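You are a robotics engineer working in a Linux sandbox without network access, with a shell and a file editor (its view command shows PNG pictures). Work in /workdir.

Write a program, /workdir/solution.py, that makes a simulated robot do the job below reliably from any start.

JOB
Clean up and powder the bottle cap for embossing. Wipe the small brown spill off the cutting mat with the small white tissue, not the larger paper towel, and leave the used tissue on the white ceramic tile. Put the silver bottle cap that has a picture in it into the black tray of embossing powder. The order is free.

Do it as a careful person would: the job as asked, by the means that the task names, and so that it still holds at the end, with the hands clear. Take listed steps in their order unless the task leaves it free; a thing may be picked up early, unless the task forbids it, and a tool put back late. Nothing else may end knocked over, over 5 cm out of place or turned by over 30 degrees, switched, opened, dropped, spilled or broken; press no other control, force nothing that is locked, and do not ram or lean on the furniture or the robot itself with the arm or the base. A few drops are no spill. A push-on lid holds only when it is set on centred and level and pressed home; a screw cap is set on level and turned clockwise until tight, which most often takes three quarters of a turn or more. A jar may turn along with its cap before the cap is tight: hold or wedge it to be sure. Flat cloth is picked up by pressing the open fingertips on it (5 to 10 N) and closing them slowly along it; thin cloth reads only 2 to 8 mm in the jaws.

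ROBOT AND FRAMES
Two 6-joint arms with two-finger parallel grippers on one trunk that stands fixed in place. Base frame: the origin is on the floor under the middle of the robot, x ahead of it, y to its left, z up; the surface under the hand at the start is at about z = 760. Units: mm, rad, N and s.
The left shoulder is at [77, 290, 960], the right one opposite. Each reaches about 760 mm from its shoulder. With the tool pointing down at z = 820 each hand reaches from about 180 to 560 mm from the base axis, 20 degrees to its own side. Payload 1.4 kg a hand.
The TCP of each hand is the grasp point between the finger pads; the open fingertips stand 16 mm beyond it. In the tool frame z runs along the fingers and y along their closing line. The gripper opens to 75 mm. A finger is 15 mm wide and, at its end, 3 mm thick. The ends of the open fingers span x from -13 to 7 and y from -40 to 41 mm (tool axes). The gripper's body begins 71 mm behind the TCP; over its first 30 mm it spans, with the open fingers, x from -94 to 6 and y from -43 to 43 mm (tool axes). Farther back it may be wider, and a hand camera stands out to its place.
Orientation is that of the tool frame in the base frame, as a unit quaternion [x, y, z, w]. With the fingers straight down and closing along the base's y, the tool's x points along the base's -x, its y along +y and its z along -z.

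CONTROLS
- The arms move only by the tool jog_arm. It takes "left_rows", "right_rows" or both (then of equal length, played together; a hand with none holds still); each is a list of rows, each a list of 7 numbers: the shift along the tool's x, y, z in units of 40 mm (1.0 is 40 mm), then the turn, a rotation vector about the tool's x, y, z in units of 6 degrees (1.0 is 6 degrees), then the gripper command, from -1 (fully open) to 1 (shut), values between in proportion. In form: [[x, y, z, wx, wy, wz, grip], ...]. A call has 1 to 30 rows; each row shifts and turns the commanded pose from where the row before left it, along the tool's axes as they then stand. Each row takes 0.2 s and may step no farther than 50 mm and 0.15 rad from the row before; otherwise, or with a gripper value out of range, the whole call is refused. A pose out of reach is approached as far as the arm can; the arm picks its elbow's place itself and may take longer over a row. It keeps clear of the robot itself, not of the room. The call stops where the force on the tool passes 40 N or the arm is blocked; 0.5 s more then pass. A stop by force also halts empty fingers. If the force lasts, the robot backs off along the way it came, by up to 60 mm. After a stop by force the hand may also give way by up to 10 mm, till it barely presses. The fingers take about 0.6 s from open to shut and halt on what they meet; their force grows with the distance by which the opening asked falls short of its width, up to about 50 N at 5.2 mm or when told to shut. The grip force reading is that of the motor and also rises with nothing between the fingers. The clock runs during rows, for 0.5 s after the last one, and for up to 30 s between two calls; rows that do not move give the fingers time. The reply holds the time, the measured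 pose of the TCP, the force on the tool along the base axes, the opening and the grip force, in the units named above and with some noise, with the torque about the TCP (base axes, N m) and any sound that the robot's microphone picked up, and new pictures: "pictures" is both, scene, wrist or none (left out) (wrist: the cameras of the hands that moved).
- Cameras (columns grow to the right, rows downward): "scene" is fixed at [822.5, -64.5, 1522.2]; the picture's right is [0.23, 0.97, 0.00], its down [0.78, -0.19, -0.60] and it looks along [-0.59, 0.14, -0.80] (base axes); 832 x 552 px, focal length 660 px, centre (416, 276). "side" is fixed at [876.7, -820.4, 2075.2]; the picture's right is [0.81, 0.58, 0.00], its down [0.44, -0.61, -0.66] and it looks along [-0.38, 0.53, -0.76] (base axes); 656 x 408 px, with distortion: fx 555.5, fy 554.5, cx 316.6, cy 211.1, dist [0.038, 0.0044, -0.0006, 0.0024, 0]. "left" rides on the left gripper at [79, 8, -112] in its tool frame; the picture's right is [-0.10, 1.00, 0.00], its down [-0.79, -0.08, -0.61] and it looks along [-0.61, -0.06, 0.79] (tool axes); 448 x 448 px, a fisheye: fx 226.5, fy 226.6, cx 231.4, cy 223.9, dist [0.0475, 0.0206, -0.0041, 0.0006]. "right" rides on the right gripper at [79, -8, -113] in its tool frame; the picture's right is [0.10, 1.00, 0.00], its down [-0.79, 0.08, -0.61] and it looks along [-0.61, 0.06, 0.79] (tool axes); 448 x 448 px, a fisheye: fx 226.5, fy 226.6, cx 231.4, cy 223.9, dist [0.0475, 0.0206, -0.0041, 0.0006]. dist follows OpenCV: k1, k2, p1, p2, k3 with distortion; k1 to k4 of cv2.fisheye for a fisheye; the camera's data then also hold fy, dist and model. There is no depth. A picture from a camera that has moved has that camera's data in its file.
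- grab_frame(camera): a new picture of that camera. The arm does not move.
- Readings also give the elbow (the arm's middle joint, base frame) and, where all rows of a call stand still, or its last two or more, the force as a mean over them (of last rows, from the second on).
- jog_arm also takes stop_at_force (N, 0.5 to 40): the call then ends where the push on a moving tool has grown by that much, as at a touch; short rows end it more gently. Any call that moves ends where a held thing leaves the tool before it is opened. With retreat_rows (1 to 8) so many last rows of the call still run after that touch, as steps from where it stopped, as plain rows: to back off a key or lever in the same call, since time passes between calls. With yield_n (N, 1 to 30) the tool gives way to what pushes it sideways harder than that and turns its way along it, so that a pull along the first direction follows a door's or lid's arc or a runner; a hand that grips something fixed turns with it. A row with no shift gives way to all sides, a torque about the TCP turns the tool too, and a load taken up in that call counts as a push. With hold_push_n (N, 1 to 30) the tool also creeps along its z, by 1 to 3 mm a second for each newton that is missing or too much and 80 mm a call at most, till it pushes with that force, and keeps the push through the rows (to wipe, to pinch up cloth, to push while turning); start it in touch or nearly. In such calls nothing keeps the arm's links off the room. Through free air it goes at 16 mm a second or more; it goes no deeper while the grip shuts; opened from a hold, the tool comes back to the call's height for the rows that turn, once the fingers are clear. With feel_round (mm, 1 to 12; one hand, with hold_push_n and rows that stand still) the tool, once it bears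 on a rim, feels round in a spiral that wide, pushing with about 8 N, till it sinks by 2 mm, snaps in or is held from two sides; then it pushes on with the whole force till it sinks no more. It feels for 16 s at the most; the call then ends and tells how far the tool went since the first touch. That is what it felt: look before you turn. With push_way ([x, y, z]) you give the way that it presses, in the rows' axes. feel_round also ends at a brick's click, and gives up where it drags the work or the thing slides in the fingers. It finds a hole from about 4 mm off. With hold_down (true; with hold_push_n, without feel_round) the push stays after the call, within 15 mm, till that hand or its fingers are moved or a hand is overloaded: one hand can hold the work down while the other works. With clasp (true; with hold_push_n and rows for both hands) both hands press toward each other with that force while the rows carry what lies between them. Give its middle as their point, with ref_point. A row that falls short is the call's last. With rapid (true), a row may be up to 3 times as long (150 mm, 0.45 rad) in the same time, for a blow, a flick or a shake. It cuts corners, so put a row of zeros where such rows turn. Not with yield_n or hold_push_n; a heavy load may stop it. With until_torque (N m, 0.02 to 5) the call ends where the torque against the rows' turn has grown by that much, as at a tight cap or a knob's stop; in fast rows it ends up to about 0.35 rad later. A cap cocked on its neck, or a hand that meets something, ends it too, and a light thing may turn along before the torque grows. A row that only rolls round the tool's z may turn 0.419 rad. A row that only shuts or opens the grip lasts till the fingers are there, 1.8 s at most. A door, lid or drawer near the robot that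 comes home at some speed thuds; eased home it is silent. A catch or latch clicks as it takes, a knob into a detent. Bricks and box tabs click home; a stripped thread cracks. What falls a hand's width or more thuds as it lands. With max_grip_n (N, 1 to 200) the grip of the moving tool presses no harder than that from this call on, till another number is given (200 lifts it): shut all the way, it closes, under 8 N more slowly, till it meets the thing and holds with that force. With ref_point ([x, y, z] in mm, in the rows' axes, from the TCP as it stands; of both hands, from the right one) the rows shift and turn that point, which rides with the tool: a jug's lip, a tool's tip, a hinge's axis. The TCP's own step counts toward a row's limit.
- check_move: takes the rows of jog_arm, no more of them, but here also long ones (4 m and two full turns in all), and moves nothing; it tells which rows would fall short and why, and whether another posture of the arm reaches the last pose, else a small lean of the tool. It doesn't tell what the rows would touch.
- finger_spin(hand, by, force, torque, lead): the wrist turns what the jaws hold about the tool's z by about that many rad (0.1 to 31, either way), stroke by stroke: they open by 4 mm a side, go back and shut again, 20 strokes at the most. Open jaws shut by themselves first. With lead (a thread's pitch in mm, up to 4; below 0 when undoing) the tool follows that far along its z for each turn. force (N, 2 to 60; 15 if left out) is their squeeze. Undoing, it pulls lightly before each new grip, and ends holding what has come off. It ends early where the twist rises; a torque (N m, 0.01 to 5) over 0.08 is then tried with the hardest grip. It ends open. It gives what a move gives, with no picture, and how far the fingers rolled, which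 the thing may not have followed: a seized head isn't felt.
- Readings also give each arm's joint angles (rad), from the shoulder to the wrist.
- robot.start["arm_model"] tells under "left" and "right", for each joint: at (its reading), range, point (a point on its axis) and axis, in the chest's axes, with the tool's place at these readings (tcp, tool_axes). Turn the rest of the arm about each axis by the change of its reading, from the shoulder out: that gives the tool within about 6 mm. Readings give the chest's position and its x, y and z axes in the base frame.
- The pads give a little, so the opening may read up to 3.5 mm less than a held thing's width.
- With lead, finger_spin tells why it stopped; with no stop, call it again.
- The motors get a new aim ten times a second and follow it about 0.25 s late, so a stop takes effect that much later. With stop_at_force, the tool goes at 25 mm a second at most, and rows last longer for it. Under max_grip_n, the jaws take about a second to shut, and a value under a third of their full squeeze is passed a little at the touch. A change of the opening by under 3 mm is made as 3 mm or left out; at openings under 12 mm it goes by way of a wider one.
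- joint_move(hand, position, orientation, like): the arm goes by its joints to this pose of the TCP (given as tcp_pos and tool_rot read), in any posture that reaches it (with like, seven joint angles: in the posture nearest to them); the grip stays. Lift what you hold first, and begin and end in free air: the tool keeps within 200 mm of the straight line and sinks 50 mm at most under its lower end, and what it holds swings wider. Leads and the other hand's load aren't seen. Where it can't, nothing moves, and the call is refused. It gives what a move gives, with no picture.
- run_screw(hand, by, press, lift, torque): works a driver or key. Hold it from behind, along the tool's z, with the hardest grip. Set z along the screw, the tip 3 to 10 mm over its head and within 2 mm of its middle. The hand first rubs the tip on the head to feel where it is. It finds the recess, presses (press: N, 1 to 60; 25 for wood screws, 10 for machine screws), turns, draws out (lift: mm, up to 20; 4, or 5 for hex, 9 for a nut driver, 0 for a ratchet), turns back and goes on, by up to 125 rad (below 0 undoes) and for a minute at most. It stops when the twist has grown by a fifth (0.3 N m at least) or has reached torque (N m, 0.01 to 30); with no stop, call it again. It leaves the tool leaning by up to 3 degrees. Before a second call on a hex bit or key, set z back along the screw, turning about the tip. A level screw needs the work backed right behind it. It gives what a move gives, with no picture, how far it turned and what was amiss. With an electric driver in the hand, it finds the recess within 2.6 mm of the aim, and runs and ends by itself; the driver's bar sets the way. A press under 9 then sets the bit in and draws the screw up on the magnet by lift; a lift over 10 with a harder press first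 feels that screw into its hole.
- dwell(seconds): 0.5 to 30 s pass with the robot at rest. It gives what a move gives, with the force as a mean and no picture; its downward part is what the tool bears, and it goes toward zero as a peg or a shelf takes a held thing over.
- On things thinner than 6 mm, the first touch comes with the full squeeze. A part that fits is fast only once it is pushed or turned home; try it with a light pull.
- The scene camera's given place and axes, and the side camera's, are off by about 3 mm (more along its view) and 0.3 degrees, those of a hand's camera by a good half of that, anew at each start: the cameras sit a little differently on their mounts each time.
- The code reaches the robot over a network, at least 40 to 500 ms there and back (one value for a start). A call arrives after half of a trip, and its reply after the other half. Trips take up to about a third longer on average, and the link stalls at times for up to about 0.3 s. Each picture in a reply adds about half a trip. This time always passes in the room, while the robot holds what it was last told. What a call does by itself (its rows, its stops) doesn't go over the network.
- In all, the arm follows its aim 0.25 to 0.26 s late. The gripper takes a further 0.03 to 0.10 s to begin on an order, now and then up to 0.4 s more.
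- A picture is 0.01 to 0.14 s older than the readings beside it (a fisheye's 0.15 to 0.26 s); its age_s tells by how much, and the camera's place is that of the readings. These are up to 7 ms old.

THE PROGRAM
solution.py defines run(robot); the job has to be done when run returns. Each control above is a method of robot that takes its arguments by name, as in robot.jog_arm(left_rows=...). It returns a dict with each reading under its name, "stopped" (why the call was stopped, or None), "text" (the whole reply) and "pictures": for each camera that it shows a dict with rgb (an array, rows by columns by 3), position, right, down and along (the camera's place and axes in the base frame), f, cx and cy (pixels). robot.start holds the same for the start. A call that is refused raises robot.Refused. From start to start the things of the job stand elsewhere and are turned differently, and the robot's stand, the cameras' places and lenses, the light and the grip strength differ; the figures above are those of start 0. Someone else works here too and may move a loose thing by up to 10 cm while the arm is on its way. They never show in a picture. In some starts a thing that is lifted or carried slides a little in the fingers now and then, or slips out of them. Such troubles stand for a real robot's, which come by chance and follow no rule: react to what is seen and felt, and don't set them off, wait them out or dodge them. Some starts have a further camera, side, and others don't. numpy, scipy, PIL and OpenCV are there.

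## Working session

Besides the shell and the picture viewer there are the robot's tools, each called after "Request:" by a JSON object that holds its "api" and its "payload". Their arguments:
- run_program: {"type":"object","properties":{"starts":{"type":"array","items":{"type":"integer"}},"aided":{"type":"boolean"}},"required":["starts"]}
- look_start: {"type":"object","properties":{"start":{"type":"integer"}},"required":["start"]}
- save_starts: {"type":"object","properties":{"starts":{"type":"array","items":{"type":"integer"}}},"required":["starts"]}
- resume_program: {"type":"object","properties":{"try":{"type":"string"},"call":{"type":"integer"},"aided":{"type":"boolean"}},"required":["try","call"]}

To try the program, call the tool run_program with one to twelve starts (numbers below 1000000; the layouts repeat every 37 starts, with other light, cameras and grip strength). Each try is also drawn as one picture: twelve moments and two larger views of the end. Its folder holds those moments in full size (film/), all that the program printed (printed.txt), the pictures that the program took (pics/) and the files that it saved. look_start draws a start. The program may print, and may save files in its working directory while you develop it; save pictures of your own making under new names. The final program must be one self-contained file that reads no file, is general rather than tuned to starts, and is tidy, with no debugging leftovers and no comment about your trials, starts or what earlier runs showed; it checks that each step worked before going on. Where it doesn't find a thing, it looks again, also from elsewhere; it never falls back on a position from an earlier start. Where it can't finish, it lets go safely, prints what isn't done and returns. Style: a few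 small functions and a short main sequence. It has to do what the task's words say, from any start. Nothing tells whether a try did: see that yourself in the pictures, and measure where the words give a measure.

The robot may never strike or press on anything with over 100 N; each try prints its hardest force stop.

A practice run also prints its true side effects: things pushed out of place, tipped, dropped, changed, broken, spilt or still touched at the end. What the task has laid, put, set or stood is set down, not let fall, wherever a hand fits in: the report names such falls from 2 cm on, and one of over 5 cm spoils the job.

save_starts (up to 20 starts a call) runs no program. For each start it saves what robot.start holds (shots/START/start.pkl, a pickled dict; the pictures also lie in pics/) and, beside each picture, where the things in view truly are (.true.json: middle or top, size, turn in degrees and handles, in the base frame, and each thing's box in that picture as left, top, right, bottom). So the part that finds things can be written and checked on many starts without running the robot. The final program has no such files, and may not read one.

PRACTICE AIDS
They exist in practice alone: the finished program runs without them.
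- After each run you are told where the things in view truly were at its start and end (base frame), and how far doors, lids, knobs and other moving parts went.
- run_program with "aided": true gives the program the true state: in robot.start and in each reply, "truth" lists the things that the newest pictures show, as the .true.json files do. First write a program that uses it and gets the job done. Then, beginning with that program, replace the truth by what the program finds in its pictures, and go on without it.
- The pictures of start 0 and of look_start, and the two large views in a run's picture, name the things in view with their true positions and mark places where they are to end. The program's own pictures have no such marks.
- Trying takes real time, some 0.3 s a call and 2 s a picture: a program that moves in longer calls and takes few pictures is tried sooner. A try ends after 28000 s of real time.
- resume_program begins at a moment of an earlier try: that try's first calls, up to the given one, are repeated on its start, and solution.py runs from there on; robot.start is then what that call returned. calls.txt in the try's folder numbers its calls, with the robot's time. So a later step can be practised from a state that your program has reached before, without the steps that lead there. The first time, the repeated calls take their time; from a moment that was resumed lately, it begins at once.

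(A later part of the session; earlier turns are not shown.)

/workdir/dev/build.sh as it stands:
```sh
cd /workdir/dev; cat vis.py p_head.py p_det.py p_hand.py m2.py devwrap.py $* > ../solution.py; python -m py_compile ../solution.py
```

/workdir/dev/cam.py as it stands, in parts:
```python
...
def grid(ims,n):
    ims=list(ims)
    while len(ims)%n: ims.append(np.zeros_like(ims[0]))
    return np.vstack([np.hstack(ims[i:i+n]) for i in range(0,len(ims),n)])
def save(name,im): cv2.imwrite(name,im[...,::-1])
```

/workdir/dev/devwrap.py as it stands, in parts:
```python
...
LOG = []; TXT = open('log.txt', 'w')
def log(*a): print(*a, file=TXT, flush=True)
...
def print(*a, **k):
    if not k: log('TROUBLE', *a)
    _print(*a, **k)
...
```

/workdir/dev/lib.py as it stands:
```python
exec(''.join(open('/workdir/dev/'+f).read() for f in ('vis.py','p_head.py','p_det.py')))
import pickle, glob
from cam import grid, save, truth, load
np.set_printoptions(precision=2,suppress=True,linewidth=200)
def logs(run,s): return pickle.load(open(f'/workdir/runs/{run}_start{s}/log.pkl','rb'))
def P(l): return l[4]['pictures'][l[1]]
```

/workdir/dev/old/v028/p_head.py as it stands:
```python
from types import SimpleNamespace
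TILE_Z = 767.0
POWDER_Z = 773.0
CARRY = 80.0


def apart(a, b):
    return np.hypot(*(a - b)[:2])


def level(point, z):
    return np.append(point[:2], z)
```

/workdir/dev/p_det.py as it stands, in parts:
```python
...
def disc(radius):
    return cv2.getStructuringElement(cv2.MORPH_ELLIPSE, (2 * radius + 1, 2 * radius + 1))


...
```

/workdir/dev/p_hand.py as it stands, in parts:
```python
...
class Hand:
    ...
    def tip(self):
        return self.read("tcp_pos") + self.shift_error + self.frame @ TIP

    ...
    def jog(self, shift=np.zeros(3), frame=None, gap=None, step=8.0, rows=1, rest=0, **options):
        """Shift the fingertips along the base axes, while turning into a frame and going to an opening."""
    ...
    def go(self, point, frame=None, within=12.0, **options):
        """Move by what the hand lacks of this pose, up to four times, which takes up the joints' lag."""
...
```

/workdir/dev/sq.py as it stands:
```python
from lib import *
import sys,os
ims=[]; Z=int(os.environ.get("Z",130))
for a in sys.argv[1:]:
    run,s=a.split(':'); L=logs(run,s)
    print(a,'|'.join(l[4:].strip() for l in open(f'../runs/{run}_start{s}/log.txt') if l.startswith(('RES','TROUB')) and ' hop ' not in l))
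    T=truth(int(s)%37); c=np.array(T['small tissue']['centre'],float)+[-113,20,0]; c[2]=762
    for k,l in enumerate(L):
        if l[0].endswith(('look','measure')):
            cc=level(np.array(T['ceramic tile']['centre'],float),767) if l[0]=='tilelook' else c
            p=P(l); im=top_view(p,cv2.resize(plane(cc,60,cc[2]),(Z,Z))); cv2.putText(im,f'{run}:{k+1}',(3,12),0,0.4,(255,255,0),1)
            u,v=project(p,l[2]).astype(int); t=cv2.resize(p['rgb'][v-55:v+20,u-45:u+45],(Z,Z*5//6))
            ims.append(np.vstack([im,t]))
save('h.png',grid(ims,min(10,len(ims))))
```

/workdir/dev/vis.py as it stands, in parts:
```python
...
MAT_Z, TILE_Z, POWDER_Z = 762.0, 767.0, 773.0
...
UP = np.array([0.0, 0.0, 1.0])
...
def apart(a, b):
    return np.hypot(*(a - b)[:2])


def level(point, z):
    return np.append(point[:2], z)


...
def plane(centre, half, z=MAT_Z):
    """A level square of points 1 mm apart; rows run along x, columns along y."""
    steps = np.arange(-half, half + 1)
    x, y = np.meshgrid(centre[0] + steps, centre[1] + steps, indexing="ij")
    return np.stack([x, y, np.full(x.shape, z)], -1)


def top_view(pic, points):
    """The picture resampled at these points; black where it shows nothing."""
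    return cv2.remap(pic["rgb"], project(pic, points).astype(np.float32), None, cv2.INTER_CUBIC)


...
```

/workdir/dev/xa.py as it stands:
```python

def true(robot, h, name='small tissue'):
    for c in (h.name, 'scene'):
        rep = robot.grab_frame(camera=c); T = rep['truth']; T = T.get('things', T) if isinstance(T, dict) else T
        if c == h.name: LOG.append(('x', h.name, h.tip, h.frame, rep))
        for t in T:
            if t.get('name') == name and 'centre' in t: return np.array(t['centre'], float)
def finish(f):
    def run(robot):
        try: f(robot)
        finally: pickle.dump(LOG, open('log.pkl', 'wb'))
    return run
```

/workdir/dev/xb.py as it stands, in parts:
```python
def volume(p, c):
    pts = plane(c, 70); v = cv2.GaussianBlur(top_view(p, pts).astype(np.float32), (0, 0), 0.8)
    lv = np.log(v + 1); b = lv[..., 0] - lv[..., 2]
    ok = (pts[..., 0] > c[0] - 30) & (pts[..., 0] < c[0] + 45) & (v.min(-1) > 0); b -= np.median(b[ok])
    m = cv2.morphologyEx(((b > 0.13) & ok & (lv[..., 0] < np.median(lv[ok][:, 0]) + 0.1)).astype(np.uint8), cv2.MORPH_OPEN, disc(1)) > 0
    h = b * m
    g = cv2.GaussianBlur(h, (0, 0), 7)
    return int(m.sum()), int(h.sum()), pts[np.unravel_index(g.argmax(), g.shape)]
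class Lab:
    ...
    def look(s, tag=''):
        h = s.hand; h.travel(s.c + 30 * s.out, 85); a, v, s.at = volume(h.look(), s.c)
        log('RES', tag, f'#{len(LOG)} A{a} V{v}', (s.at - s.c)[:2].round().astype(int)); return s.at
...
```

View /workdir/dev/h.png

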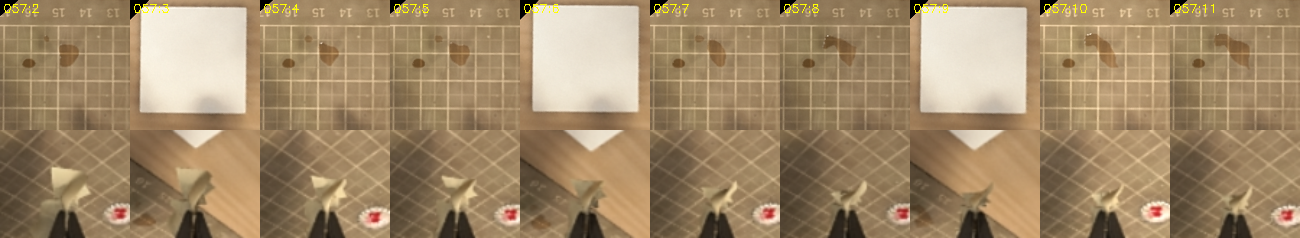

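```bash
cd /workdir/dev; tail -1 ../runs/056_start2/calls.txt | cut -c1-120; cat >> xb.py <<'E'
X, Y = np.eye(3)[:2]
def rub(b, pts, z, step):
    h = b.hand; p = b.c + pts[0]
    h.go(p + 30 * UP, b.frame, 5); h.go(p + (z + 10) * UP, b.frame, 3); h.go(p + z * UP, b.frame, 2.5); zs = []
    for q in pts[1:]:
        h.jog(b.c + q + z * UP - h.tip, b.frame, step=step); zs.append(h.tip[2] - MAT_Z)
    log('RES rub t=%.0f z %.1f..%.1f' % (h.reading['time'], min(zs), max(zs))); h.jog(30 * UP, step=15)
E
cat > x17.py <<'E'
@finish
def run(robot):
    b = Lab(robot, '046', 2); h = b.hand; h.held = None
    h.jog(gap=0, rows=2, rest=2, max_grip_n=200)
    for i in range(2):
        rub(b, [0 * X] + [x * X + s * 45 * Y for x, s in zip((0, 5, 10, 15, 20, 25, 15, 10, 5, 0), (1, -1) * 5)], 1, 12); b.look('zig')
    robot.dwell(seconds=30); b.look('wait')
    for i in range(2):
        rub(b, [0 * X] + [x * X + s * 45 * Y for x, s in zip((0, 5, 10, 15, 20, 25, 15, 10, 5, 0), (1, -1) * 5)], -3, 30); b.look('fast')
    robot.dwell(seconds=30); b.look('wait')
E
sh build.sh xa.py xb.py x17.py
```

```text
96 223.0 s grab_frame
```

Request:
{"api": "resume_program", "payload": {"try": "056_start2", "call": 60}}

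```text
start 2: the program crashed; ended at 318 s after 88 calls; force stops 1, the hardest at 40 N; side effects: wipe is still touched; picture: runs/058_start2/film.png
truly, at the start (base frame, mm): small tissue middle [565.0, -39.0, 763.0], its own corners [[529.0, -29.0, 762.0], [546.0, -71.0, 762.0], [601.0, -49.0, 762.0], [585.0, -7.0, 762.0]], 100% lying open; ceramic tile top [300.0, -100.0, 767.0], turned -93.0 degrees; picture bottle cap middle [526.0, 105.0, 764.0], turned -98.0 degrees; powder tray middle [482.0, 269.0, 783.0], turned -158.0 degrees; ceramic tile middle [300.0, -100.0, 763.0], turned -90.0 degrees; circle punch middle [583.0, -193.0, 787.0], turned 78.0 degrees; punch lever middle [588.0, -222.0, 797.0], turned to -0.0 degrees (shut 0.0, open 14.0); teaspoon middle [502.0, 470.0, 768.0], turned 0.0 degrees
truly, at the end (base frame, mm): small tissue middle [457.0, -13.0, 765.0], its own corners [[449.0, -7.0, 764.0], [442.0, -24.0, 766.0], [469.0, -12.0, 763.0], [455.0, -3.0, 762.0]], 18% lying open; ceramic tile top [300.0, -100.0, 767.0], turned -93.0 degrees; picture bottle cap middle [526.0, 105.0, 764.0], turned -98.0 degrees; powder tray middle [482.0, 269.0, 783.0], turned -158.0 degrees; ceramic tile middle [300.0, -100.0, 763.0], turned -90.0 degrees; ink pad lid middle [662.0, 2.0, 775.0], turned 59.0 degrees; embossing ink pad middle [662.0, 2.0, 768.0], turned 59.0 degrees; circle punch middle [583.0, -193.0, 787.0], turned 78.0 degrees; punch lever middle [589.0, -222.0, 797.0], turned to -0.0 degrees (shut 0.0, open 14.0); cutting mat middle [701.0, 0.0, 761.0], turned -90.0 degrees; blank bottle cap middle [638.0, -222.0, 776.0], turned -90.0 degrees; lighter safety switch middle [728.0, -73.0, 772.0], slid to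 0.0 (shut 0.0, open 5.0); wooden block middle [671.0, -236.0, 768.0], turned -12.0 degrees; utility lighter middle [802.0, -78.0, 772.0], turned -90.0 degrees; paper towel middle [779.0, -30.0, 762.0], its own corners [[796.0, 50.0, 762.0], [704.0, -64.0, 762.0], [762.0, -110.0, 762.0], [853.0, 4.0, 762.0]], 100% lying open; lighter trigger middle [773.0, -84.0, 773.0], slid to -0.0 (shut 0.0, open 8.0)
truly, parts that move: punch lever turns from 0 (shut) to 14 (open) degrees: -0 at the start, -0 to -0 on the way, -0 at the end; lighter safety switch slides from 0 (shut) to 5 (open) mm: 0 at the start, 0 to 0 on the way, 0 at the end; lighter trigger slides from 0 (shut) to 8 (open) mm: -0 at the start, -0 to -0 on the way, -0 at the end
Traceback (most recent call last):
  File "solution.py", line 724, in run
    try: f(robot)
         ~^^^^^^^
  File "solution.py", line 789, in run
    rub(b, [0 * X] + [x * X + s * 45 * Y for x, s in zip((0, 5, 10, 15, 20, 25, 15, 10, 5, 0), (1, -1) * 5)], -3, 30); b.look('fast')
    ~~~^^^^^^^^^^^^^^^^^^^^^^^^^^^^^^^^^^^^^^^^^^^^^^^^^^^^^^^^^^^^^^^^^^^^^^^^^^^^^^^^^^^^^^^^^^^^^^^^^^^^^^^^^^^^^^
  File "solution.py", line 779, in rub
    h.jog(b.c + q + z * UP - h.tip, b.frame, step=step); zs.append(h.tip[2] - MAT_Z)
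    ~~~~~^^^^^^^^^^^^^^^^^^^^^^^^^^^^^^^^^^^^^^^^^^^^^^
  File "solution.py", line 678, in _m
    try: return _jog(s, *a, **k)
                ~~~~^^^^^^^^^^^^
  File "solution.py", line 341, in jog
    raise Trouble(f"the {self.name} arm stopped: {self.reading['stopped']}")
<run_path>.Trouble: the right arm stopped: stopped in row 2 (right hand): the force on the tool passed its limit at 40 N (the readings are from after the stop); the commanded pose is now the measured one
```

```bash
cd /workdir/dev; Z=220 python sq.py 058:2
```

```text
058:2 rub t=181 z -0.7..0.5|zig #2 A540 V136 [-1  0]|rub t=219 z -0.2..1.2|zig #3 A691 V170 [-2  3]|wait #4 A688 V167 [-2  3]|rub t=285 z -2.1..0.4|fast #5 A601 V144 [-11 -12]
```

View /workdir/dev/h.png

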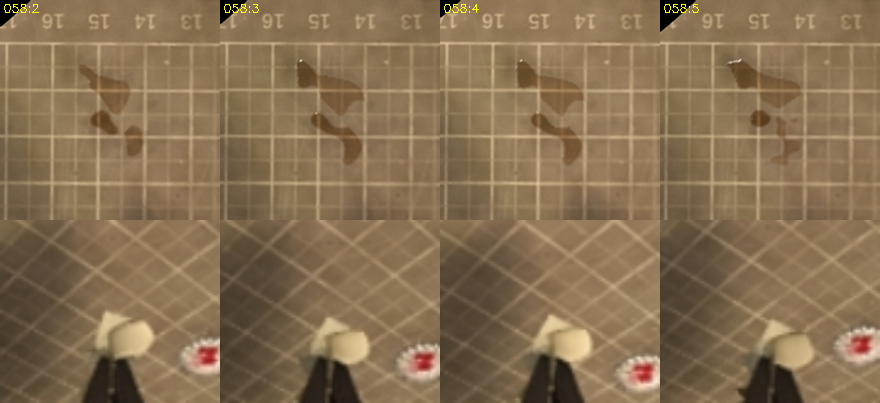

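```bash
cd /workdir/dev; grep -E "rub " ../runs/058_start2/log.txt | sed -n '4,14p;32,42p' | cut -c20-130
```

```text
       t=158 at [443.6 -19.9 771.8] [36.1 19.7  0. ] off [-1.2 -1.  -1.2] F [-6.7 -4.5  0.5] gap 1.4 56.0 
       t=159 at [444.9 -18.7 765.5] [36.2 19.8  0.1] off [0.1 0.1 2.5] F [-4.  -3.3  2.2] gap 1.4 56.0 
       t=160 at [445.  -18.5 764. ] [36.3 19.8  0.1] off [0.2 0.3 1. ] F [-1.1 -0.9  1.1] gap 1.4 55.1 
       t=162 at [447.2  19.4 762.5] [35.6 20.  -0.5] off - F [-5.8 -5.3  1.4] gap 1.4 55.8 
       t=164 at [452.8 -41.9 761.8] [37.  22.5  1.4] off - F [3.4 4.2 1.8] gap 1.4 56.0 
       t=166 at [454.3   2.2 762.4] [35.4 17.5 -1.9] off - F [-9.1 -9.   3.1] gap 1.4 56.0 
       t=169 at [461.4 -37.3 761.7] [37.2 22.9  2.2] off - F [4.3 5.4 0.4] gap 1.4 55.8 
       t=171 at [464.6  -3.4 762.3] [35.1 17.  -2.7] off - F [-9.3 -9.6  3.9] gap 1.4 56.2 
       t=173 at [472.2 -29.5 761.8] [37.4 23.8  3. ] off - F [7.2 7.5 0.9] gap 1.4 56.1 
       t=175 at [463.5  -7.3 762.4] [34.7 17.2 -3.5] off - F [-5.8 -7.   3.5] gap 1.4 56.0 
       t=177 at [459.7 -32.5 761.6] [37.5 24.   2.4] off - F [6.5 7.4 1.1] gap 1.4 56.4 
       t=215 at [466.5 -20.3 762. ] [38.1 26.6  3. ] off - F [3.9 5.7 2.3] gap 1.4 56.2 
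       t=217 at [460.6 -13.  762.4] [33.9 17.5 -4.6] off - F [-5.  -9.8  4.7] gap 1.4 55.7 
       t=219 at [454.5 -24.2 761.8] [37.8 25.5  2.8] off - F [7.8 7.6 1.7] gap 1.4 55.7 
2..1.2
       t=220 at [423.4 -46.7 763.7] [37.1 17.   3.9] off - F [ 2.   1.3 -3.8] gap 1.4 55.7 
       t=262 at [442.5 -19.7 782.1] [36.  18.4 -0. ] off [-2.3 -0.8 -9.9] F [ 4.9  3.  -1. ] gap 1.4 56.0 
       t=263 at [443.5 -19.4 789.3] [36.2 20.1  0.1] off [-1.3 -0.5 -2.7] F [ 3.9  3.2 -1. ] gap 1.4 56.1 
       t=265 at [448.8 -16.  784.2] [36.2 21.9 -0.1] off [ 4.   2.8 15.2] F [0.3 0.8 3.2] gap 1.4 56.0 
       t=266 at [444.  -20.7 768.8] [36.2 19.6  0. ] off [-0.8 -1.8 -0.2] F [-9.2 -5.7  1.6] gap 1.4 56.0 
       t=268 at [442.9 -18.6 762.4] [36.3 19.4 -0.1] off [-1.9  0.2  3.4] F [-5.9 -4.3  2.3] gap 1.4 56.3 
       t=269 at [443.5 -19.1 762.4] [36.1 19.5 -0. ] off [-1.3 -0.3  3.4] F [0.3 0.6 5.1] gap 1.4 55.9 
```

```bash
cd /workdir/dev; cat > x17.py <<'E'
@finish
def run(robot):
    b = Lab(robot, '046', 2); h = b.hand; h.held = None
    h.jog(gap=0, rows=2, rest=2, max_grip_n=200)
    for z, step in ((5, 10), (4, 10), (4, 25), (3.5, 25)):
        rub(b, [0 * X] + [x * X + s * 42 * Y for x, s in zip((0, 5, 10, 15, 20, 25, 15, 10, 5, 0), (1, -1) * 5)], z, step); b.look('zig')
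    robot.dwell(seconds=30); b.look('wait')
E
sh build.sh xa.py xb.py x17.py
```

```text
(no output)
```

Request:
{"api": "resume_program", "payload": {"try": "056_start2", "call": 60}}

```text
start 2: the program ran to its end; ended at 331 s after 89 calls; force stops 0; side effects: wipe is still touched; picture: runs/059_start2/film.png
truly, at the start (base frame, mm): small tissue middle [565.0, -39.0, 763.0], its own corners [[529.0, -29.0, 762.0], [546.0, -71.0, 762.0], [601.0, -49.0, 762.0], [585.0, -7.0, 762.0]], 100% lying open; ceramic tile top [300.0, -100.0, 767.0], turned -93.0 degrees; picture bottle cap middle [526.0, 105.0, 764.0], turned -98.0 degrees; powder tray middle [482.0, 269.0, 783.0], turned -158.0 degrees; ceramic tile middle [300.0, -100.0, 763.0], turned -90.0 degrees; circle punch middle [583.0, -193.0, 787.0], turned 78.0 degrees; punch lever middle [588.0, -222.0, 797.0], turned to -0.0 degrees (shut 0.0, open 14.0); teaspoon middle [502.0, 470.0, 768.0], turned 0.0 degrees
truly, at the end (base frame, mm): small tissue middle [479.0, 4.0, 846.0], its own corners [[467.0, 7.0, 846.0], [472.0, -2.0, 844.0], [495.0, 12.0, 843.0], [493.0, 17.0, 844.0]], 18% lying open; ceramic tile top [300.0, -100.0, 767.0], turned -93.0 degrees; picture bottle cap middle [526.0, 105.0, 764.0], turned -98.0 degrees; powder tray middle [482.0, 269.0, 783.0], turned -158.0 degrees; ink pad lid middle [662.0, 2.0, 775.0], turned 59.0 degrees; embossing ink pad middle [662.0, 2.0, 768.0], turned 59.0 degrees; ceramic tile middle [300.0, -100.0, 763.0], turned -90.0 degrees; circle punch middle [583.0, -193.0, 787.0], turned 78.0 degrees; cutting mat middle [701.0, 0.0, 761.0], turned -90.0 degrees; punch lever middle [588.0, -222.0, 797.0], turned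 to -0.0 degrees (shut 0.0, open 14.0); lighter safety switch middle [728.0, -73.0, 772.0], slid to 0.0 (shut 0.0, open 5.0); blank bottle cap middle [637.0, -222.0, 776.0], turned -90.0 degrees; utility lighter middle [802.0, -78.0, 772.0], turned -90.0 degrees; wooden block middle [670.0, -236.0, 768.0], turned -12.0 degrees; paper towel middle [779.0, -30.0, 762.0], its own corners [[796.0, 50.0, 762.0], [704.0, -64.0, 762.0], [762.0, -110.0, 762.0], [853.0, 4.0, 762.0]], 100% lying open; lighter trigger middle [773.0, -84.0, 773.0], slid to -0.0 (shut 0.0, open 8.0)
truly, parts that move: punch lever turns from 0 (shut) to 14 (open) degrees: -0 at the start, -0 to -0 on the way, -0 at the end; lighter safety switch slides from 0 (shut) to 5 (open) mm: 0 at the start, 0 to 0 on the way, 0 at the end; lighter trigger slides from 0 (shut) to 8 (open) mm: -0 at the start, -0 to -0 on the way, -0 at the end
```

```bash
cd /workdir/dev; Z=220 python sq.py 059:2; grep -E " rub  |/rub" ../runs/059_start2/log.txt | grep "off -" | sed -E 's/.*at \[([^]]*)\].*/\1/' | awk '{printf "%d,%d,%.0f ", $1,$2,$3-762}'
```

```text
059:2 rub t=184 z 0.2..10.7|zig #2 A366 V89 [16 11]|rub t=226 z 0.9..6.3|zig #3 A751 V150 [-2  4]|rub t=258 z 0.8..8.3|zig #4 A647 V129 [-1  6]|rub t=291 z 0.7..6.6|zig #5 A699 V136 [-2  6]|wait #6 A657 V129 [-2  6]
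444,20,3 449,-52,0 455,14,9 458,-53,0 466,15,11 469,-50,0 460,12,8 454,-51,1 450,14,10 444,-55,0 437,-59,23 444,19,2 450,-47,1 453,12,5 459,-51,1 466,12,6 469,-49,1 458,11,6 457,-49,1 447,10,4 446,-50,1 439,-58,22 444,21,1 449,-50,1 454,13,6 460,-53,1 464,16,8 470,-48,1 459,11,4 457,-52,1 448,14,6 445,-51,1 437,-58,21 444,19,1 449,-48,1 452,11,4 460,-52,1 463,13,7 473,-47,1 457,11,4 458,-52,1 447,15,6 447,-50,1 436,-60,19 
```

View /workdir/dev/h.png

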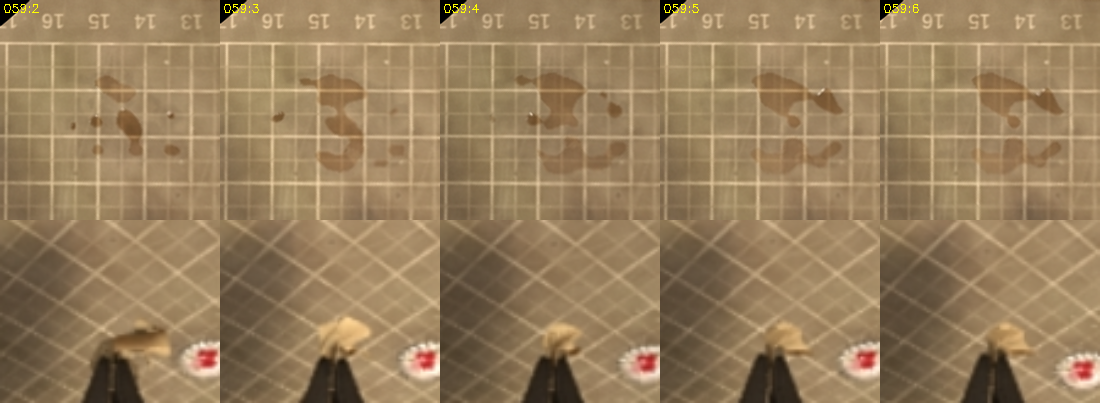

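```bash
cd /workdir/dev; cat > t63.py <<'E'
from lib import *
import sys
c=np.array([452.,-19,762])
def lv(run,s,k):
    p=P(logs(run,s)[k-1]); v=top_view(p,plane(c+[10,0,0],75)).astype(np.float32)
    l=np.log(cv2.GaussianBlur(v,(0,0),0.9)+1); return l[...,0]-l[...,2]
out=[]
for a in sys.argv[1:]:
    run,k=a.split(':'); k=int(k)
    d=lv(run,2,k); d-=np.median(d[40:120])
    w=d[42:110,25:125]; m=cv2.erode((w>0.1).astype(np.uint8),disc(2))>0
    print(a,np.histogram(w[m],np.r_[np.arange(.1,.62,.04),2])[0])
    im=cv2.applyColorMap(np.clip(d/0.6*255,0,255).astype(np.uint8),cv2.COLORMAP_TURBO)
    im=cv2.resize(im[35:115,35:125],None,fx=3,fy=3); cv2.putText(im,a,(3,14),0,0.5,(255,255,255),1); out.append(im[...,::-1])
save('h.png',grid(out,5))
E
python t63.py 046:20 046:24 049:4 050:12 051:3 054:4 059:2 059:3 059:4 059:6
```

```text
046:20 [ 0  0  0  0  0  1  6 26 49 99 47  0  0]
046:24 [  0   0   0   0  29  41 133  56  77  27   0   0   0]
049:4 [ 0  0  1 31 87 52  0  5 12 13  5  0  0]
050:12 [  0   0   5  65 144 122  25   7   9  12   8   0   0]
051:3 [ 17 143  37   5   4   5  23  42  40  34   6   0   0]
054:4 [ 0  0  2  0  0  0  0  6 18 36 95 81  4]
059:2 [ 7 13 28 12 15  7 24 39  3  0  0  0  0]
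059:3 [ 11  89 145 130  40   0   1   0   0   0   0   0   0]
059:4 [ 50  76 155 124   1   9   4   1   0   0   0   0   0]
059:6 [ 81  78 156  42  11  37   3   0   0   0   0   0   0]
```

View /workdir/dev/h.png

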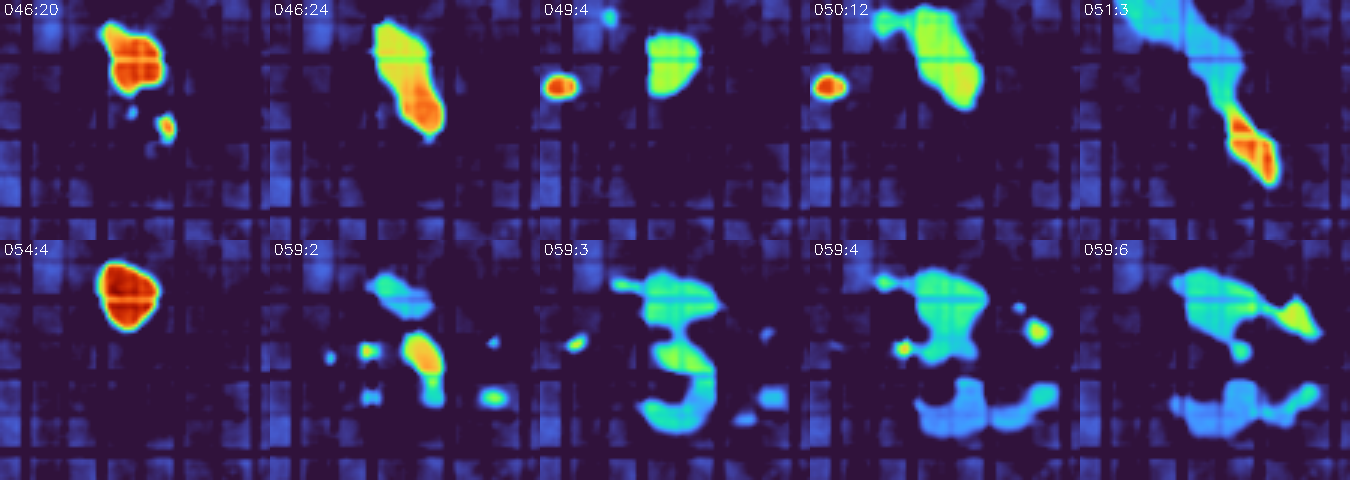

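```bash
cd /workdir/dev; cat >> xb.py <<'E'
def down(b, p, z):
    h = b.hand; p = b.c + p
    h.go(p + 30 * UP, b.frame, 5); h.go(p + (z + 10) * UP, b.frame, 3); h.go(p + z * UP, b.frame, 2)
def slide(b, q, z, speed=25, seg=22):
    h = b.hand; p = level(h.tip, MAT_Z); q = b.c + q; n = int(np.ceil(apart(p, q) / seg)); zs = []
    for i in range(1, n + 1):
        d = p + (q - p) * i / n + z * UP - h.tip; d[2] *= 0.6
        h.jog(d, b.frame, step=speed * 0.2); zs.append(h.tip[2] - MAT_Z)
    return zs
def peek(b, tag=''):
    h = b.hand; a, v, b.at = volume(h.look(False), b.c); LOG[-1] = ('peeklook',) + LOG[-1][1:]
    log('RES', f'{tag} V{v}')
E
cat > x18.py <<'E'
@finish
def run(robot):
    b = Lab(robot, '046', 2); h = b.hand; h.held = None; S, O = b.side, b.out
    down(b, -45 * S, 5)
    for i, o in enumerate((0, 0, 10, 10, -10, -10, 0, 0)):
        zs = slide(b, (-1) ** i * 45 * S + o * O, 5); peek(b, 'z%.0f..%.0f' % (min(zs), max(zs)))
    h.jog(30 * UP, step=15); b.look('end')
E
sh build.sh xa.py xb.py x18.py
```

```text
(no output)
```

Request:
{"api": "resume_program", "payload": {"try": "046_start2", "call": 36}}

```text
start 2: the program ran to its end; ended at 191 s after 61 calls; force stops 0; side effects: wipe is still touched; picture: runs/060_start2/film.png
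truly, at the start (base frame, mm): small tissue middle [565.0, -39.0, 763.0], its own corners [[529.0, -29.0, 762.0], [546.0, -71.0, 762.0], [601.0, -49.0, 762.0], [585.0, -7.0, 762.0]], 100% lying open; ceramic tile top [300.0, -100.0, 767.0], turned -93.0 degrees; picture bottle cap middle [526.0, 105.0, 764.0], turned -98.0 degrees; powder tray middle [482.0, 269.0, 783.0], turned -158.0 degrees; ceramic tile middle [300.0, -100.0, 763.0], turned -90.0 degrees; circle punch middle [583.0, -193.0, 787.0], turned 78.0 degrees; punch lever middle [588.0, -222.0, 797.0], turned to -0.0 degrees (shut 0.0, open 14.0); teaspoon middle [502.0, 470.0, 768.0], turned 0.0 degrees
truly, at the end (base frame, mm): small tissue middle [479.0, 0.0, 852.0], its own corners [[470.0, -9.0, 851.0], [471.0, -12.0, 846.0], [489.0, 17.0, 845.0], [484.0, 8.0, 853.0]], 19% lying open; ceramic tile top [300.0, -100.0, 767.0], turned -93.0 degrees; picture bottle cap middle [526.0, 105.0, 764.0], turned -98.0 degrees; powder tray middle [482.0, 269.0, 783.0], turned -158.0 degrees; ink pad lid middle [662.0, 2.0, 775.0], turned 59.0 degrees; embossing ink pad middle [662.0, 2.0, 768.0], turned 59.0 degrees; ceramic tile middle [300.0, -100.0, 763.0], turned -90.0 degrees; circle punch middle [583.0, -193.0, 787.0], turned 78.0 degrees; cutting mat middle [701.0, 0.0, 761.0], turned -90.0 degrees; punch lever middle [588.0, -222.0, 797.0], turned to -0.0 degrees (shut 0.0, open 14.0); lighter safety switch middle [728.0, -73.0, 772.0], slid to 0.0 (shut 0.0, open 5.0); blank bottle cap middle [637.0, -222.0, 776.0], turned -90.0 degrees; utility lighter middle [802.0, -78.0, 772.0], turned -90.0 degrees; wooden block middle [670.0, -236.0, 768.0], turned -12.0 degrees; paper towel middle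 [779.0, -30.0, 762.0], its own corners [[796.0, 50.0, 762.0], [704.0, -64.0, 762.0], [762.0, -110.0, 762.0], [853.0, 4.0, 762.0]], 100% lying open; lighter trigger middle [773.0, -84.0, 773.0], slid to -0.0 (shut 0.0, open 8.0)
truly, parts that move: punch lever turns from 0 (shut) to 14 (open) degrees: -0 at the start, -0 to -0 on the way, -0 at the end; lighter safety switch slides from 0 (shut) to 5 (open) mm: 0 at the start, 0 to 0 on the way, 0 at the end; lighter trigger slides from 0 (shut) to 8 (open) mm: -0 at the start, -0 to -0 on the way, -0 at the end
```

```bash
cd /workdir/dev; Z=150 python sq.py 060:2
```

```text
060:2 z1..4 V146|z2..7 V182|z5..13 V132|z3..4 V190|z1..4 V61|z5..8 V137|z5..11 V30|z4..5 V110|end #10 A565 V105 [-20   3]
```

View /workdir/dev/h.png

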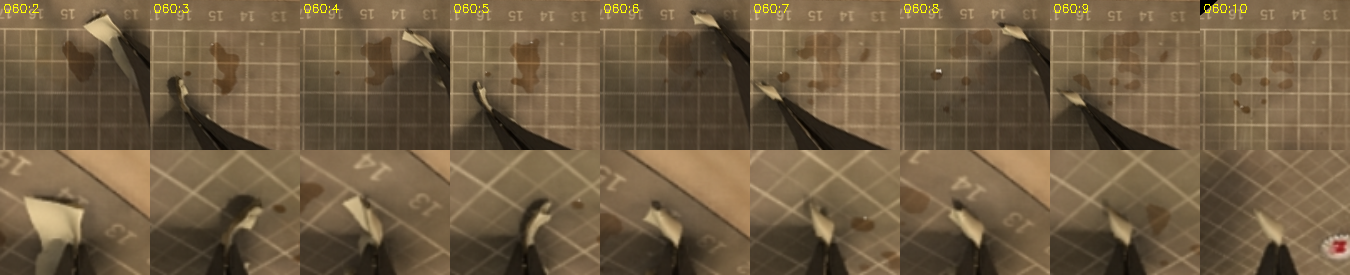

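```bash
cd /workdir/dev; N=$(tail -1 ../runs/060_start2/calls.txt | cut -d' ' -f1); echo $N; cat > x18.py <<'E'
@finish
def run(robot):
    b = Lab(robot, '046', 2); h = b.hand; h.held = None
    for rep in range(4):
        down(b, -45 * Y, 4); zs = []
        for i, o in enumerate((-8, -8, 2, 2, 12, 12, 22, 22)):
            zs += slide(b, (-1) ** i * 45 * Y + o * X, 3, speed=(40, 40, 100, 100)[rep], seg=31)
        h.jog(30 * UP, step=15); b.look('z%.0f..%.0f' % (min(zs), max(zs)))
    robot.dwell(seconds=30); b.look('wait')
E
sh build.sh xa.py xb.py x18.py
cat > df.py <<'E'
from lib import *
import sys
c=np.array([452.,-19,762])
def lv(run,s,k):
    p=P(logs(run,s)[k-1]); v=top_view(p,plane(c+[10,0,0],85)).astype(np.float32)
    l=np.log(cv2.GaussianBlur(v,(0,0),1.3)+1); return l[...,0]-l[...,2]
ref=lv('048',2,2); out=[]
ref[cv2.dilate((ref>np.median(ref)+0.3).astype(np.uint8),disc(4))>0]=np.nan
ref=np.nan_to_num(ref,nan=np.nanmedian(ref[55:100,60:110]))
for a in sys.argv[1:]:
  run,ks=a.split(':')
  for k in ks.split(','):
    d=lv(run,2,int(k))-ref; d-=np.median(d[50:125])
    w=d[30:122,10:160]; m=cv2.dilate(cv2.morphologyEx((w>0.06).astype(np.uint8),cv2.MORPH_OPEN,disc(1)),disc(2))>0
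    t='%s:%s sum %.0f A %d'%(run,k,w[m].sum(),(w>0.08).sum()); print(t,end=' | ')
    im=cv2.applyColorMap(np.clip((w+0.04)/0.44*255,0,255).astype(np.uint8),cv2.COLORMAP_TURBO)
    im=cv2.resize(im,None,fx=1.7,fy=1.7); cv2.putText(im,t,(3,14),0,0.45,(255,255,255),1); out.append(im[...,::-1])
save('h.png',grid(out,min(5,len(out))))
E
```

```text
97
```

Request:
{"api": "resume_program", "payload": {"try": "060_start2", "call": 97}}

```text
start 2: the program ran to its end; ended at 469 s after 157 calls; force stops 0; side effects: wipe is still touched; picture: runs/061_start2/film.png
truly, at the start (base frame, mm): small tissue middle [565.0, -39.0, 763.0], its own corners [[529.0, -29.0, 762.0], [546.0, -71.0, 762.0], [601.0, -49.0, 762.0], [585.0, -7.0, 762.0]], 100% lying open; ceramic tile top [300.0, -100.0, 767.0], turned -93.0 degrees; picture bottle cap middle [526.0, 105.0, 764.0], turned -98.0 degrees; powder tray middle [482.0, 269.0, 783.0], turned -158.0 degrees; ceramic tile middle [300.0, -100.0, 763.0], turned -90.0 degrees; circle punch middle [583.0, -193.0, 787.0], turned 78.0 degrees; punch lever middle [588.0, -222.0, 797.0], turned to -0.0 degrees (shut 0.0, open 14.0); teaspoon middle [502.0, 470.0, 768.0], turned 0.0 degrees
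truly, at the end (base frame, mm): small tissue middle [480.0, 2.0, 849.0], its own corners [[473.0, -1.0, 849.0], [476.0, -4.0, 849.0], [491.0, 11.0, 847.0], [485.0, 9.0, 847.0]], 12% lying open; ceramic tile top [300.0, -100.0, 767.0], turned -93.0 degrees; picture bottle cap middle [526.0, 105.0, 764.0], turned -98.0 degrees; powder tray middle [482.0, 269.0, 783.0], turned -158.0 degrees; ink pad lid middle [662.0, 2.0, 775.0], turned 59.0 degrees; embossing ink pad middle [662.0, 2.0, 768.0], turned 59.0 degrees; ceramic tile middle [300.0, -100.0, 763.0], turned -90.0 degrees; circle punch middle [583.0, -193.0, 787.0], turned 78.0 degrees; cutting mat middle [701.0, 0.0, 761.0], turned -90.0 degrees; punch lever middle [588.0, -222.0, 797.0], turned to -0.0 degrees (shut 0.0, open 14.0); lighter safety switch middle [728.0, -73.0, 772.0], slid to 0.0 (shut 0.0, open 5.0); blank bottle cap middle [637.0, -222.0, 776.0], turned -90.0 degrees; utility lighter middle [802.0, -78.0, 772.0], turned -90.0 degrees; wooden block middle [670.0, -236.0, 768.0], turned -12.0 degrees; paper towel middle [779.0, -30.0, 762.0], its own corners [[796.0, 50.0, 762.0], [704.0, -64.0, 762.0], [762.0, -110.0, 762.0], [853.0, 4.0, 762.0]], 100% lying open; lighter trigger middle [773.0, -84.0, 773.0], slid to -0.0 (shut 0.0, open 8.0)
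truly, parts that move: punch lever turns from 0 (shut) to 14 (open) degrees: -0 at the start, -0 to -0 on the way, -0 at the end; lighter safety switch slides from 0 (shut) to 5 (open) mm: 0 at the start, 0 to 0 on the way, 0 at the end; lighter trigger slides from 0 (shut) to 8 (open) mm: -0 at the start, -0 to -0 on the way, -0 at the end
```

```bash
cd /workdir/dev; grep RES ../runs/061_start2/log.txt; python df.py 056:6 059:2,3,6 060:10 061:2,3,4,5,6
```

```text
RES z1..9 #2 A875 V151 [-10   4]
RES z1..9 #3 A902 V155 [-8  4]
RES z1..9 #4 A876 V146 [-7  5]
RES z1..9 #5 A929 V153 [-8  6]
RES wait #6 A878 V144 [  4 -38]
056:6 sum 205 A 579 | 059:2 sum 137 A 595 | 059:3 sum 218 A 1038 | 059:6 sum 230 A 1215 | 060:10 sum 202 A 1130 | 061:2 sum 243 A 1353 | 061:3 sum 256 A 1409 | 061:4 sum 270 A 1567 | 061:5 sum 289 A 1701 | 061:6 sum 284 A 1687 | 
```

View /workdir/dev/h.png

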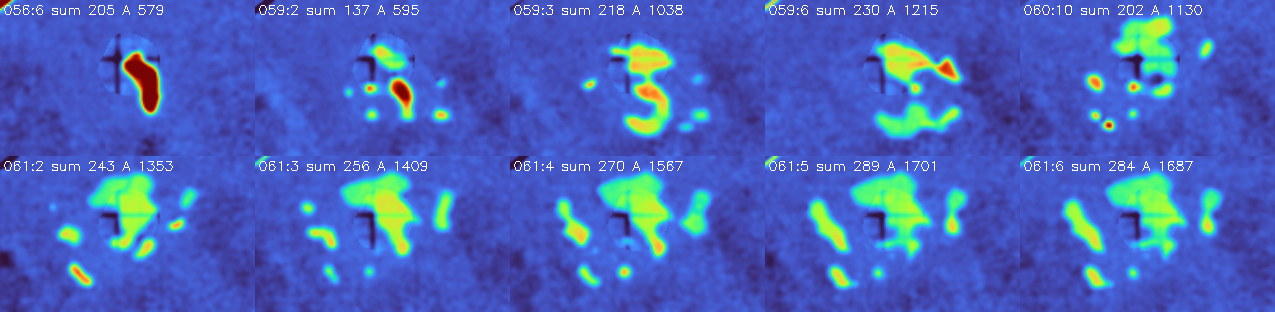

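```bash
cd /workdir/dev; cat > x18.py <<'E'
@finish
def run(robot):
    b = Lab(robot, '046', 2); h = b.hand; h.held = None; S, O = b.side, b.out
    for d, r0, r1 in ((-S, 42, 18), (S, 42, 18), (O, 35, 12), (-O, 30, 10), (-S, 30, 8), (S, 30, 8), (O, 28, 6), (-O, 25, 6)):
        o = b.at - b.c
        down(b, o + r0 * d, 5); zs = slide(b, o + r1 * d, 4, speed=15, seg=13); robot.dwell(seconds=1); h.jog(30 * UP, step=15); b.look('z%.0f..%.0f' % (min(zs), max(zs)))
E
sh build.sh xa.py xb.py x18.py
```

```text
(no output)
```

Request:
{"api": "resume_program", "payload": {"try": "046_start2", "call": 36}}

```text
start 2: the program ran to its end; ended at 278 s after 117 calls; force stops 0; side effects: wipe is still touched; picture: runs/062_start2/film.png
truly, at the start (base frame, mm): small tissue middle [565.0, -39.0, 763.0], its own corners [[529.0, -29.0, 762.0], [546.0, -71.0, 762.0], [601.0, -49.0, 762.0], [585.0, -7.0, 762.0]], 100% lying open; ceramic tile top [300.0, -100.0, 767.0], turned -93.0 degrees; picture bottle cap middle [526.0, 105.0, 764.0], turned -98.0 degrees; powder tray middle [482.0, 269.0, 783.0], turned -158.0 degrees; ceramic tile middle [300.0, -100.0, 763.0], turned -90.0 degrees; circle punch middle [583.0, -193.0, 787.0], turned 78.0 degrees; punch lever middle [588.0, -222.0, 797.0], turned to -0.0 degrees (shut 0.0, open 14.0); teaspoon middle [502.0, 470.0, 768.0], turned 0.0 degrees
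truly, at the end (base frame, mm): small tissue middle [479.0, 5.0, 851.0], its own corners [[471.0, 3.0, 851.0], [479.0, 2.0, 850.0], [493.0, 10.0, 848.0], [485.0, 15.0, 850.0]], 11% lying open; ceramic tile top [300.0, -100.0, 767.0], turned -93.0 degrees; picture bottle cap middle [526.0, 105.0, 764.0], turned -98.0 degrees; powder tray middle [482.0, 269.0, 783.0], turned -158.0 degrees; ink pad lid middle [662.0, 2.0, 775.0], turned 59.0 degrees; embossing ink pad middle [662.0, 2.0, 768.0], turned 59.0 degrees; ceramic tile middle [300.0, -100.0, 763.0], turned -90.0 degrees; circle punch middle [583.0, -193.0, 787.0], turned 78.0 degrees; cutting mat middle [701.0, 0.0, 761.0], turned -90.0 degrees; punch lever middle [588.0, -222.0, 797.0], turned to -0.0 degrees (shut 0.0, open 14.0); lighter safety switch middle [728.0, -73.0, 772.0], slid to 0.0 (shut 0.0, open 5.0); blank bottle cap middle [637.0, -222.0, 776.0], turned -90.0 degrees; utility lighter middle [802.0, -78.0, 772.0], turned -90.0 degrees; wooden block middle [670.0, -236.0, 768.0], turned -12.0 degrees; paper towel middle [779.0, -30.0, 762.0], its own corners [[796.0, 50.0, 762.0], [704.0, -64.0, 762.0], [762.0, -110.0, 762.0], [853.0, 4.0, 762.0]], 100% lying open; lighter trigger middle [773.0, -84.0, 773.0], slid to -0.0 (shut 0.0, open 8.0)
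truly, parts that move: punch lever turns from 0 (shut) to 14 (open) degrees: -0 at the start, -0 to -0 on the way, -0 at the end; lighter safety switch slides from 0 (shut) to 5 (open) mm: 0 at the start, 0 to 0 on the way, 0 at the end; lighter trigger slides from 0 (shut) to 8 (open) mm: -0 at the start, -0 to -0 on the way, -0 at the end
```

```bash
cd /workdir/dev; python df.py 062:2,3,4,5,6,7,8,9;  Z=150 python sq.py 062:2
```

```text
062:2 sum 493 A 1008 | 062:3 sum 438 A 1180 | 062:4 sum 269 A 933 | 062:5 sum 243 A 878 | 062:6 sum 245 A 1001 | 062:7 sum 249 A 1028 | 062:8 sum 253 A 1012 | 062:9 sum 254 A 1015 | 062:2 z1..2 #2 A800 V463 [-1  1]|z3..3 #3 A1029 V401 [-13   0]|z1..2 #4 A800 V236 [-14  -1]|z3..4 #5 A748 V209 [-16  -5]|z1..1 #6 A849 V212 [-16  -4]|z1..4 #7 A870 V214 [-16  -3]|z1..2 #8 A846 V217 [-16  -3]|z3..3 #9 A860 V217 [-16  -3]
```

View /workdir/dev/h.png

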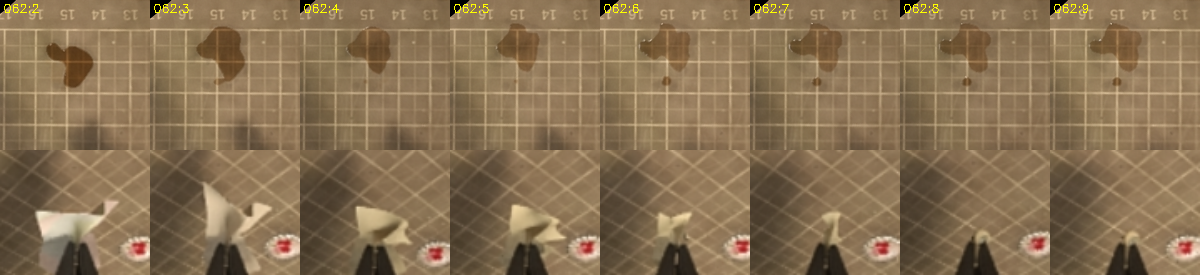

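```bash
cd /workdir/dev; sed -n 55,62p ../runs/056_start2/calls.txt | tr '\n' ';'; grep -E "RES|dab" ../runs/056_start2/log.txt | cut -c1-75 | head -16; cat > x18.py <<'E'
@finish
def run(robot):
    b = Lab(robot, '046', 2); h = b.hand; h.held = None
    down(b, 0 * X, 6); robot.dwell(seconds=4)
    for rep in range(3):
        if rep: down(b, 8 * X, 5)
        zs = []
        for x, s in zip((0, 8, 16, 8), (1, -1) * 2):
            h.jog(b.c + x * X + s * 42 * Y + 4 * UP - h.tip, b.frame, step=10); zs.append(h.tip[2] - MAT_Z)
        h.jog(30 * UP, step=15); b.look('z%.0f..%.0f' % (min(zs), max(zs)))
E
sh build.sh xa.py xb.py x18.py
```

```text
55 134.6 s jog_arm;56 136.9 s jog_arm;57 138.3 s jog_arm;58 139.5 s jog_arm;59 139.9 s grab_frame;60 143.1 s jog_arm;61 144.4 s jog_arm;62 146.0 s jog_arm;RES grip 1.8 7.1
    r dab                 t=100 at [444.5 -19.3 795.2] [36.1 19.7 -0.3] off
    r dab                 t=102 at [448.8 -14.9 790.2] [36.3 21.7 -0.2] off
    r dab                 t=103 at [443.3 -18.9 779.9] [36.2 20.1  0. ] off
    r dab                 t=104 at [443.3 -19.6 767.9] [36.1 19.5  0.1] off
    r dab                 t=113 at [440.7 -21.4 781.8] [36.2 18.1  0.2] off
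RES z6 F6.4 #2 A775 V411 [4 4]
    r dab                 t=121 at [447.3 -14.9 787.4] [36.2 18.5 -0. ] off
    r dab                 t=122 at [447.1 -15.8 793.4] [36. 20. -0.] off [-
    r dab                 t=124 at [453.6 -10.7 793.5] [36.1 21.8 -0.1] off
    r dab                 t=125 at [448.9 -14.6 779.5] [36. 20. -0.] off [0
    r dab                 t=126 at [449.5 -14.6 770.3] [36.  20.1 -0.1] off
    r dab                 t=135 at [444.  -19.5 781.1] [35.9 18.   0.1] off
RES z6 F7.4 #3 A711 V316 [6 7]
    r dab                 t=143 at [446.6 -15.1 785.6] [36.5 18.4  0.1] off
    r dab                 t=144 at [450.4 -12.2 794.6] [36. 20. -0.] off [-
```

Request:
{"api": "resume_program", "payload": {"try": "046_start2", "call": 36}}

```text
start 2: the program ran to its end; ended at 181 s after 49 calls; force stops 0; side effects: wipe is still touched; picture: runs/063_start2/film.png
truly, at the start (base frame, mm): small tissue middle [565.0, -39.0, 763.0], its own corners [[529.0, -29.0, 762.0], [546.0, -71.0, 762.0], [601.0, -49.0, 762.0], [585.0, -7.0, 762.0]], 100% lying open; ceramic tile top [300.0, -100.0, 767.0], turned -93.0 degrees; picture bottle cap middle [526.0, 105.0, 764.0], turned -98.0 degrees; powder tray middle [482.0, 269.0, 783.0], turned -158.0 degrees; ceramic tile middle [300.0, -100.0, 763.0], turned -90.0 degrees; circle punch middle [583.0, -193.0, 787.0], turned 78.0 degrees; punch lever middle [588.0, -222.0, 797.0], turned to -0.0 degrees (shut 0.0, open 14.0); teaspoon middle [502.0, 470.0, 768.0], turned 0.0 degrees
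truly, at the end (base frame, mm): small tissue middle [479.0, 2.0, 851.0], its own corners [[470.0, 0.0, 849.0], [470.0, -11.0, 851.0], [499.0, 8.0, 845.0], [481.0, 12.0, 848.0]], 21% lying open; ceramic tile top [300.0, -100.0, 767.0], turned -93.0 degrees; picture bottle cap middle [526.0, 105.0, 764.0], turned -98.0 degrees; powder tray middle [482.0, 269.0, 783.0], turned -158.0 degrees; ink pad lid middle [662.0, 2.0, 775.0], turned 59.0 degrees; embossing ink pad middle [662.0, 2.0, 768.0], turned 59.0 degrees; ceramic tile middle [300.0, -100.0, 763.0], turned -90.0 degrees; circle punch middle [583.0, -193.0, 787.0], turned 78.0 degrees; cutting mat middle [701.0, 0.0, 761.0], turned -90.0 degrees; punch lever middle [588.0, -222.0, 797.0], turned to -0.0 degrees (shut 0.0, open 14.0); lighter safety switch middle [728.0, -73.0, 772.0], slid to 0.0 (shut 0.0, open 5.0); blank bottle cap middle [637.0, -222.0, 776.0], turned -90.0 degrees; utility lighter middle [802.0, -78.0, 772.0], turned -90.0 degrees; wooden block middle [670.0, -236.0, 768.0], turned -12.0 degrees; paper towel middle [779.0, -30.0, 762.0], its own corners [[796.0, 50.0, 762.0], [704.0, -64.0, 762.0], [762.0, -110.0, 762.0], [853.0, 4.0, 762.0]], 100% lying open; lighter trigger middle [773.0, -84.0, 773.0], slid to -0.0 (shut 0.0, open 8.0)
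truly, parts that move: punch lever turns from 0 (shut) to 14 (open) degrees: -0 at the start, -0 to -0 on the way, -0 at the end; lighter safety switch slides from 0 (shut) to 5 (open) mm: 0 at the start, 0 to 0 on the way, 0 at the end; lighter trigger slides from 0 (shut) to 8 (open) mm: -0 at the start, -0 to -0 on the way, -0 at the end
```

```bash
cd /workdir/dev; python df.py 063:2,3,4;  Z=180 python sq.py 063:2
```

```text
063:2 sum 162 A 584 | 063:3 sum 160 A 632 | 063:4 sum 151 A 730 | 063:2 z0..5 #2 A469 V133 [-3  4]|z1..6 #3 A488 V130 [-5  2]|z1..6 #4 A549 V111 [-4  4]
```

View /workdir/dev/h.png

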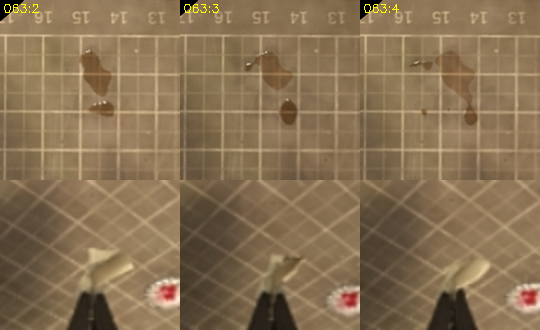

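```bash
cd /workdir/dev; tail -1 ../runs/063_start2/calls.txt; cat > x18.py <<'E'
@finish
def run(robot):
    b = Lab(robot, '046', 2); h = b.hand; h.held = None; b.look('start')
    for rep in range(6):
        o = b.at - b.c; d, e = ((Y, X), (X, Y), (Y, X))[rep % 3]; r = 40 if d is Y else 25
        down(b, o - r * d, 5); zs = []
        for x, s in zip((0, -5, 5, 0), (1, -1) * 2):
            h.jog(b.c + o + x * e + s * r * d + 3 * UP - h.tip, b.frame, step=14); zs.append(h.tip[2] - MAT_Z)
        h.jog(30 * UP, step=15); b.look('z%.0f..%.0f' % (min(zs), max(zs)))
E
sh build.sh xa.py xb.py x18.py
```

```text
85 180.1 s grab_frame
```

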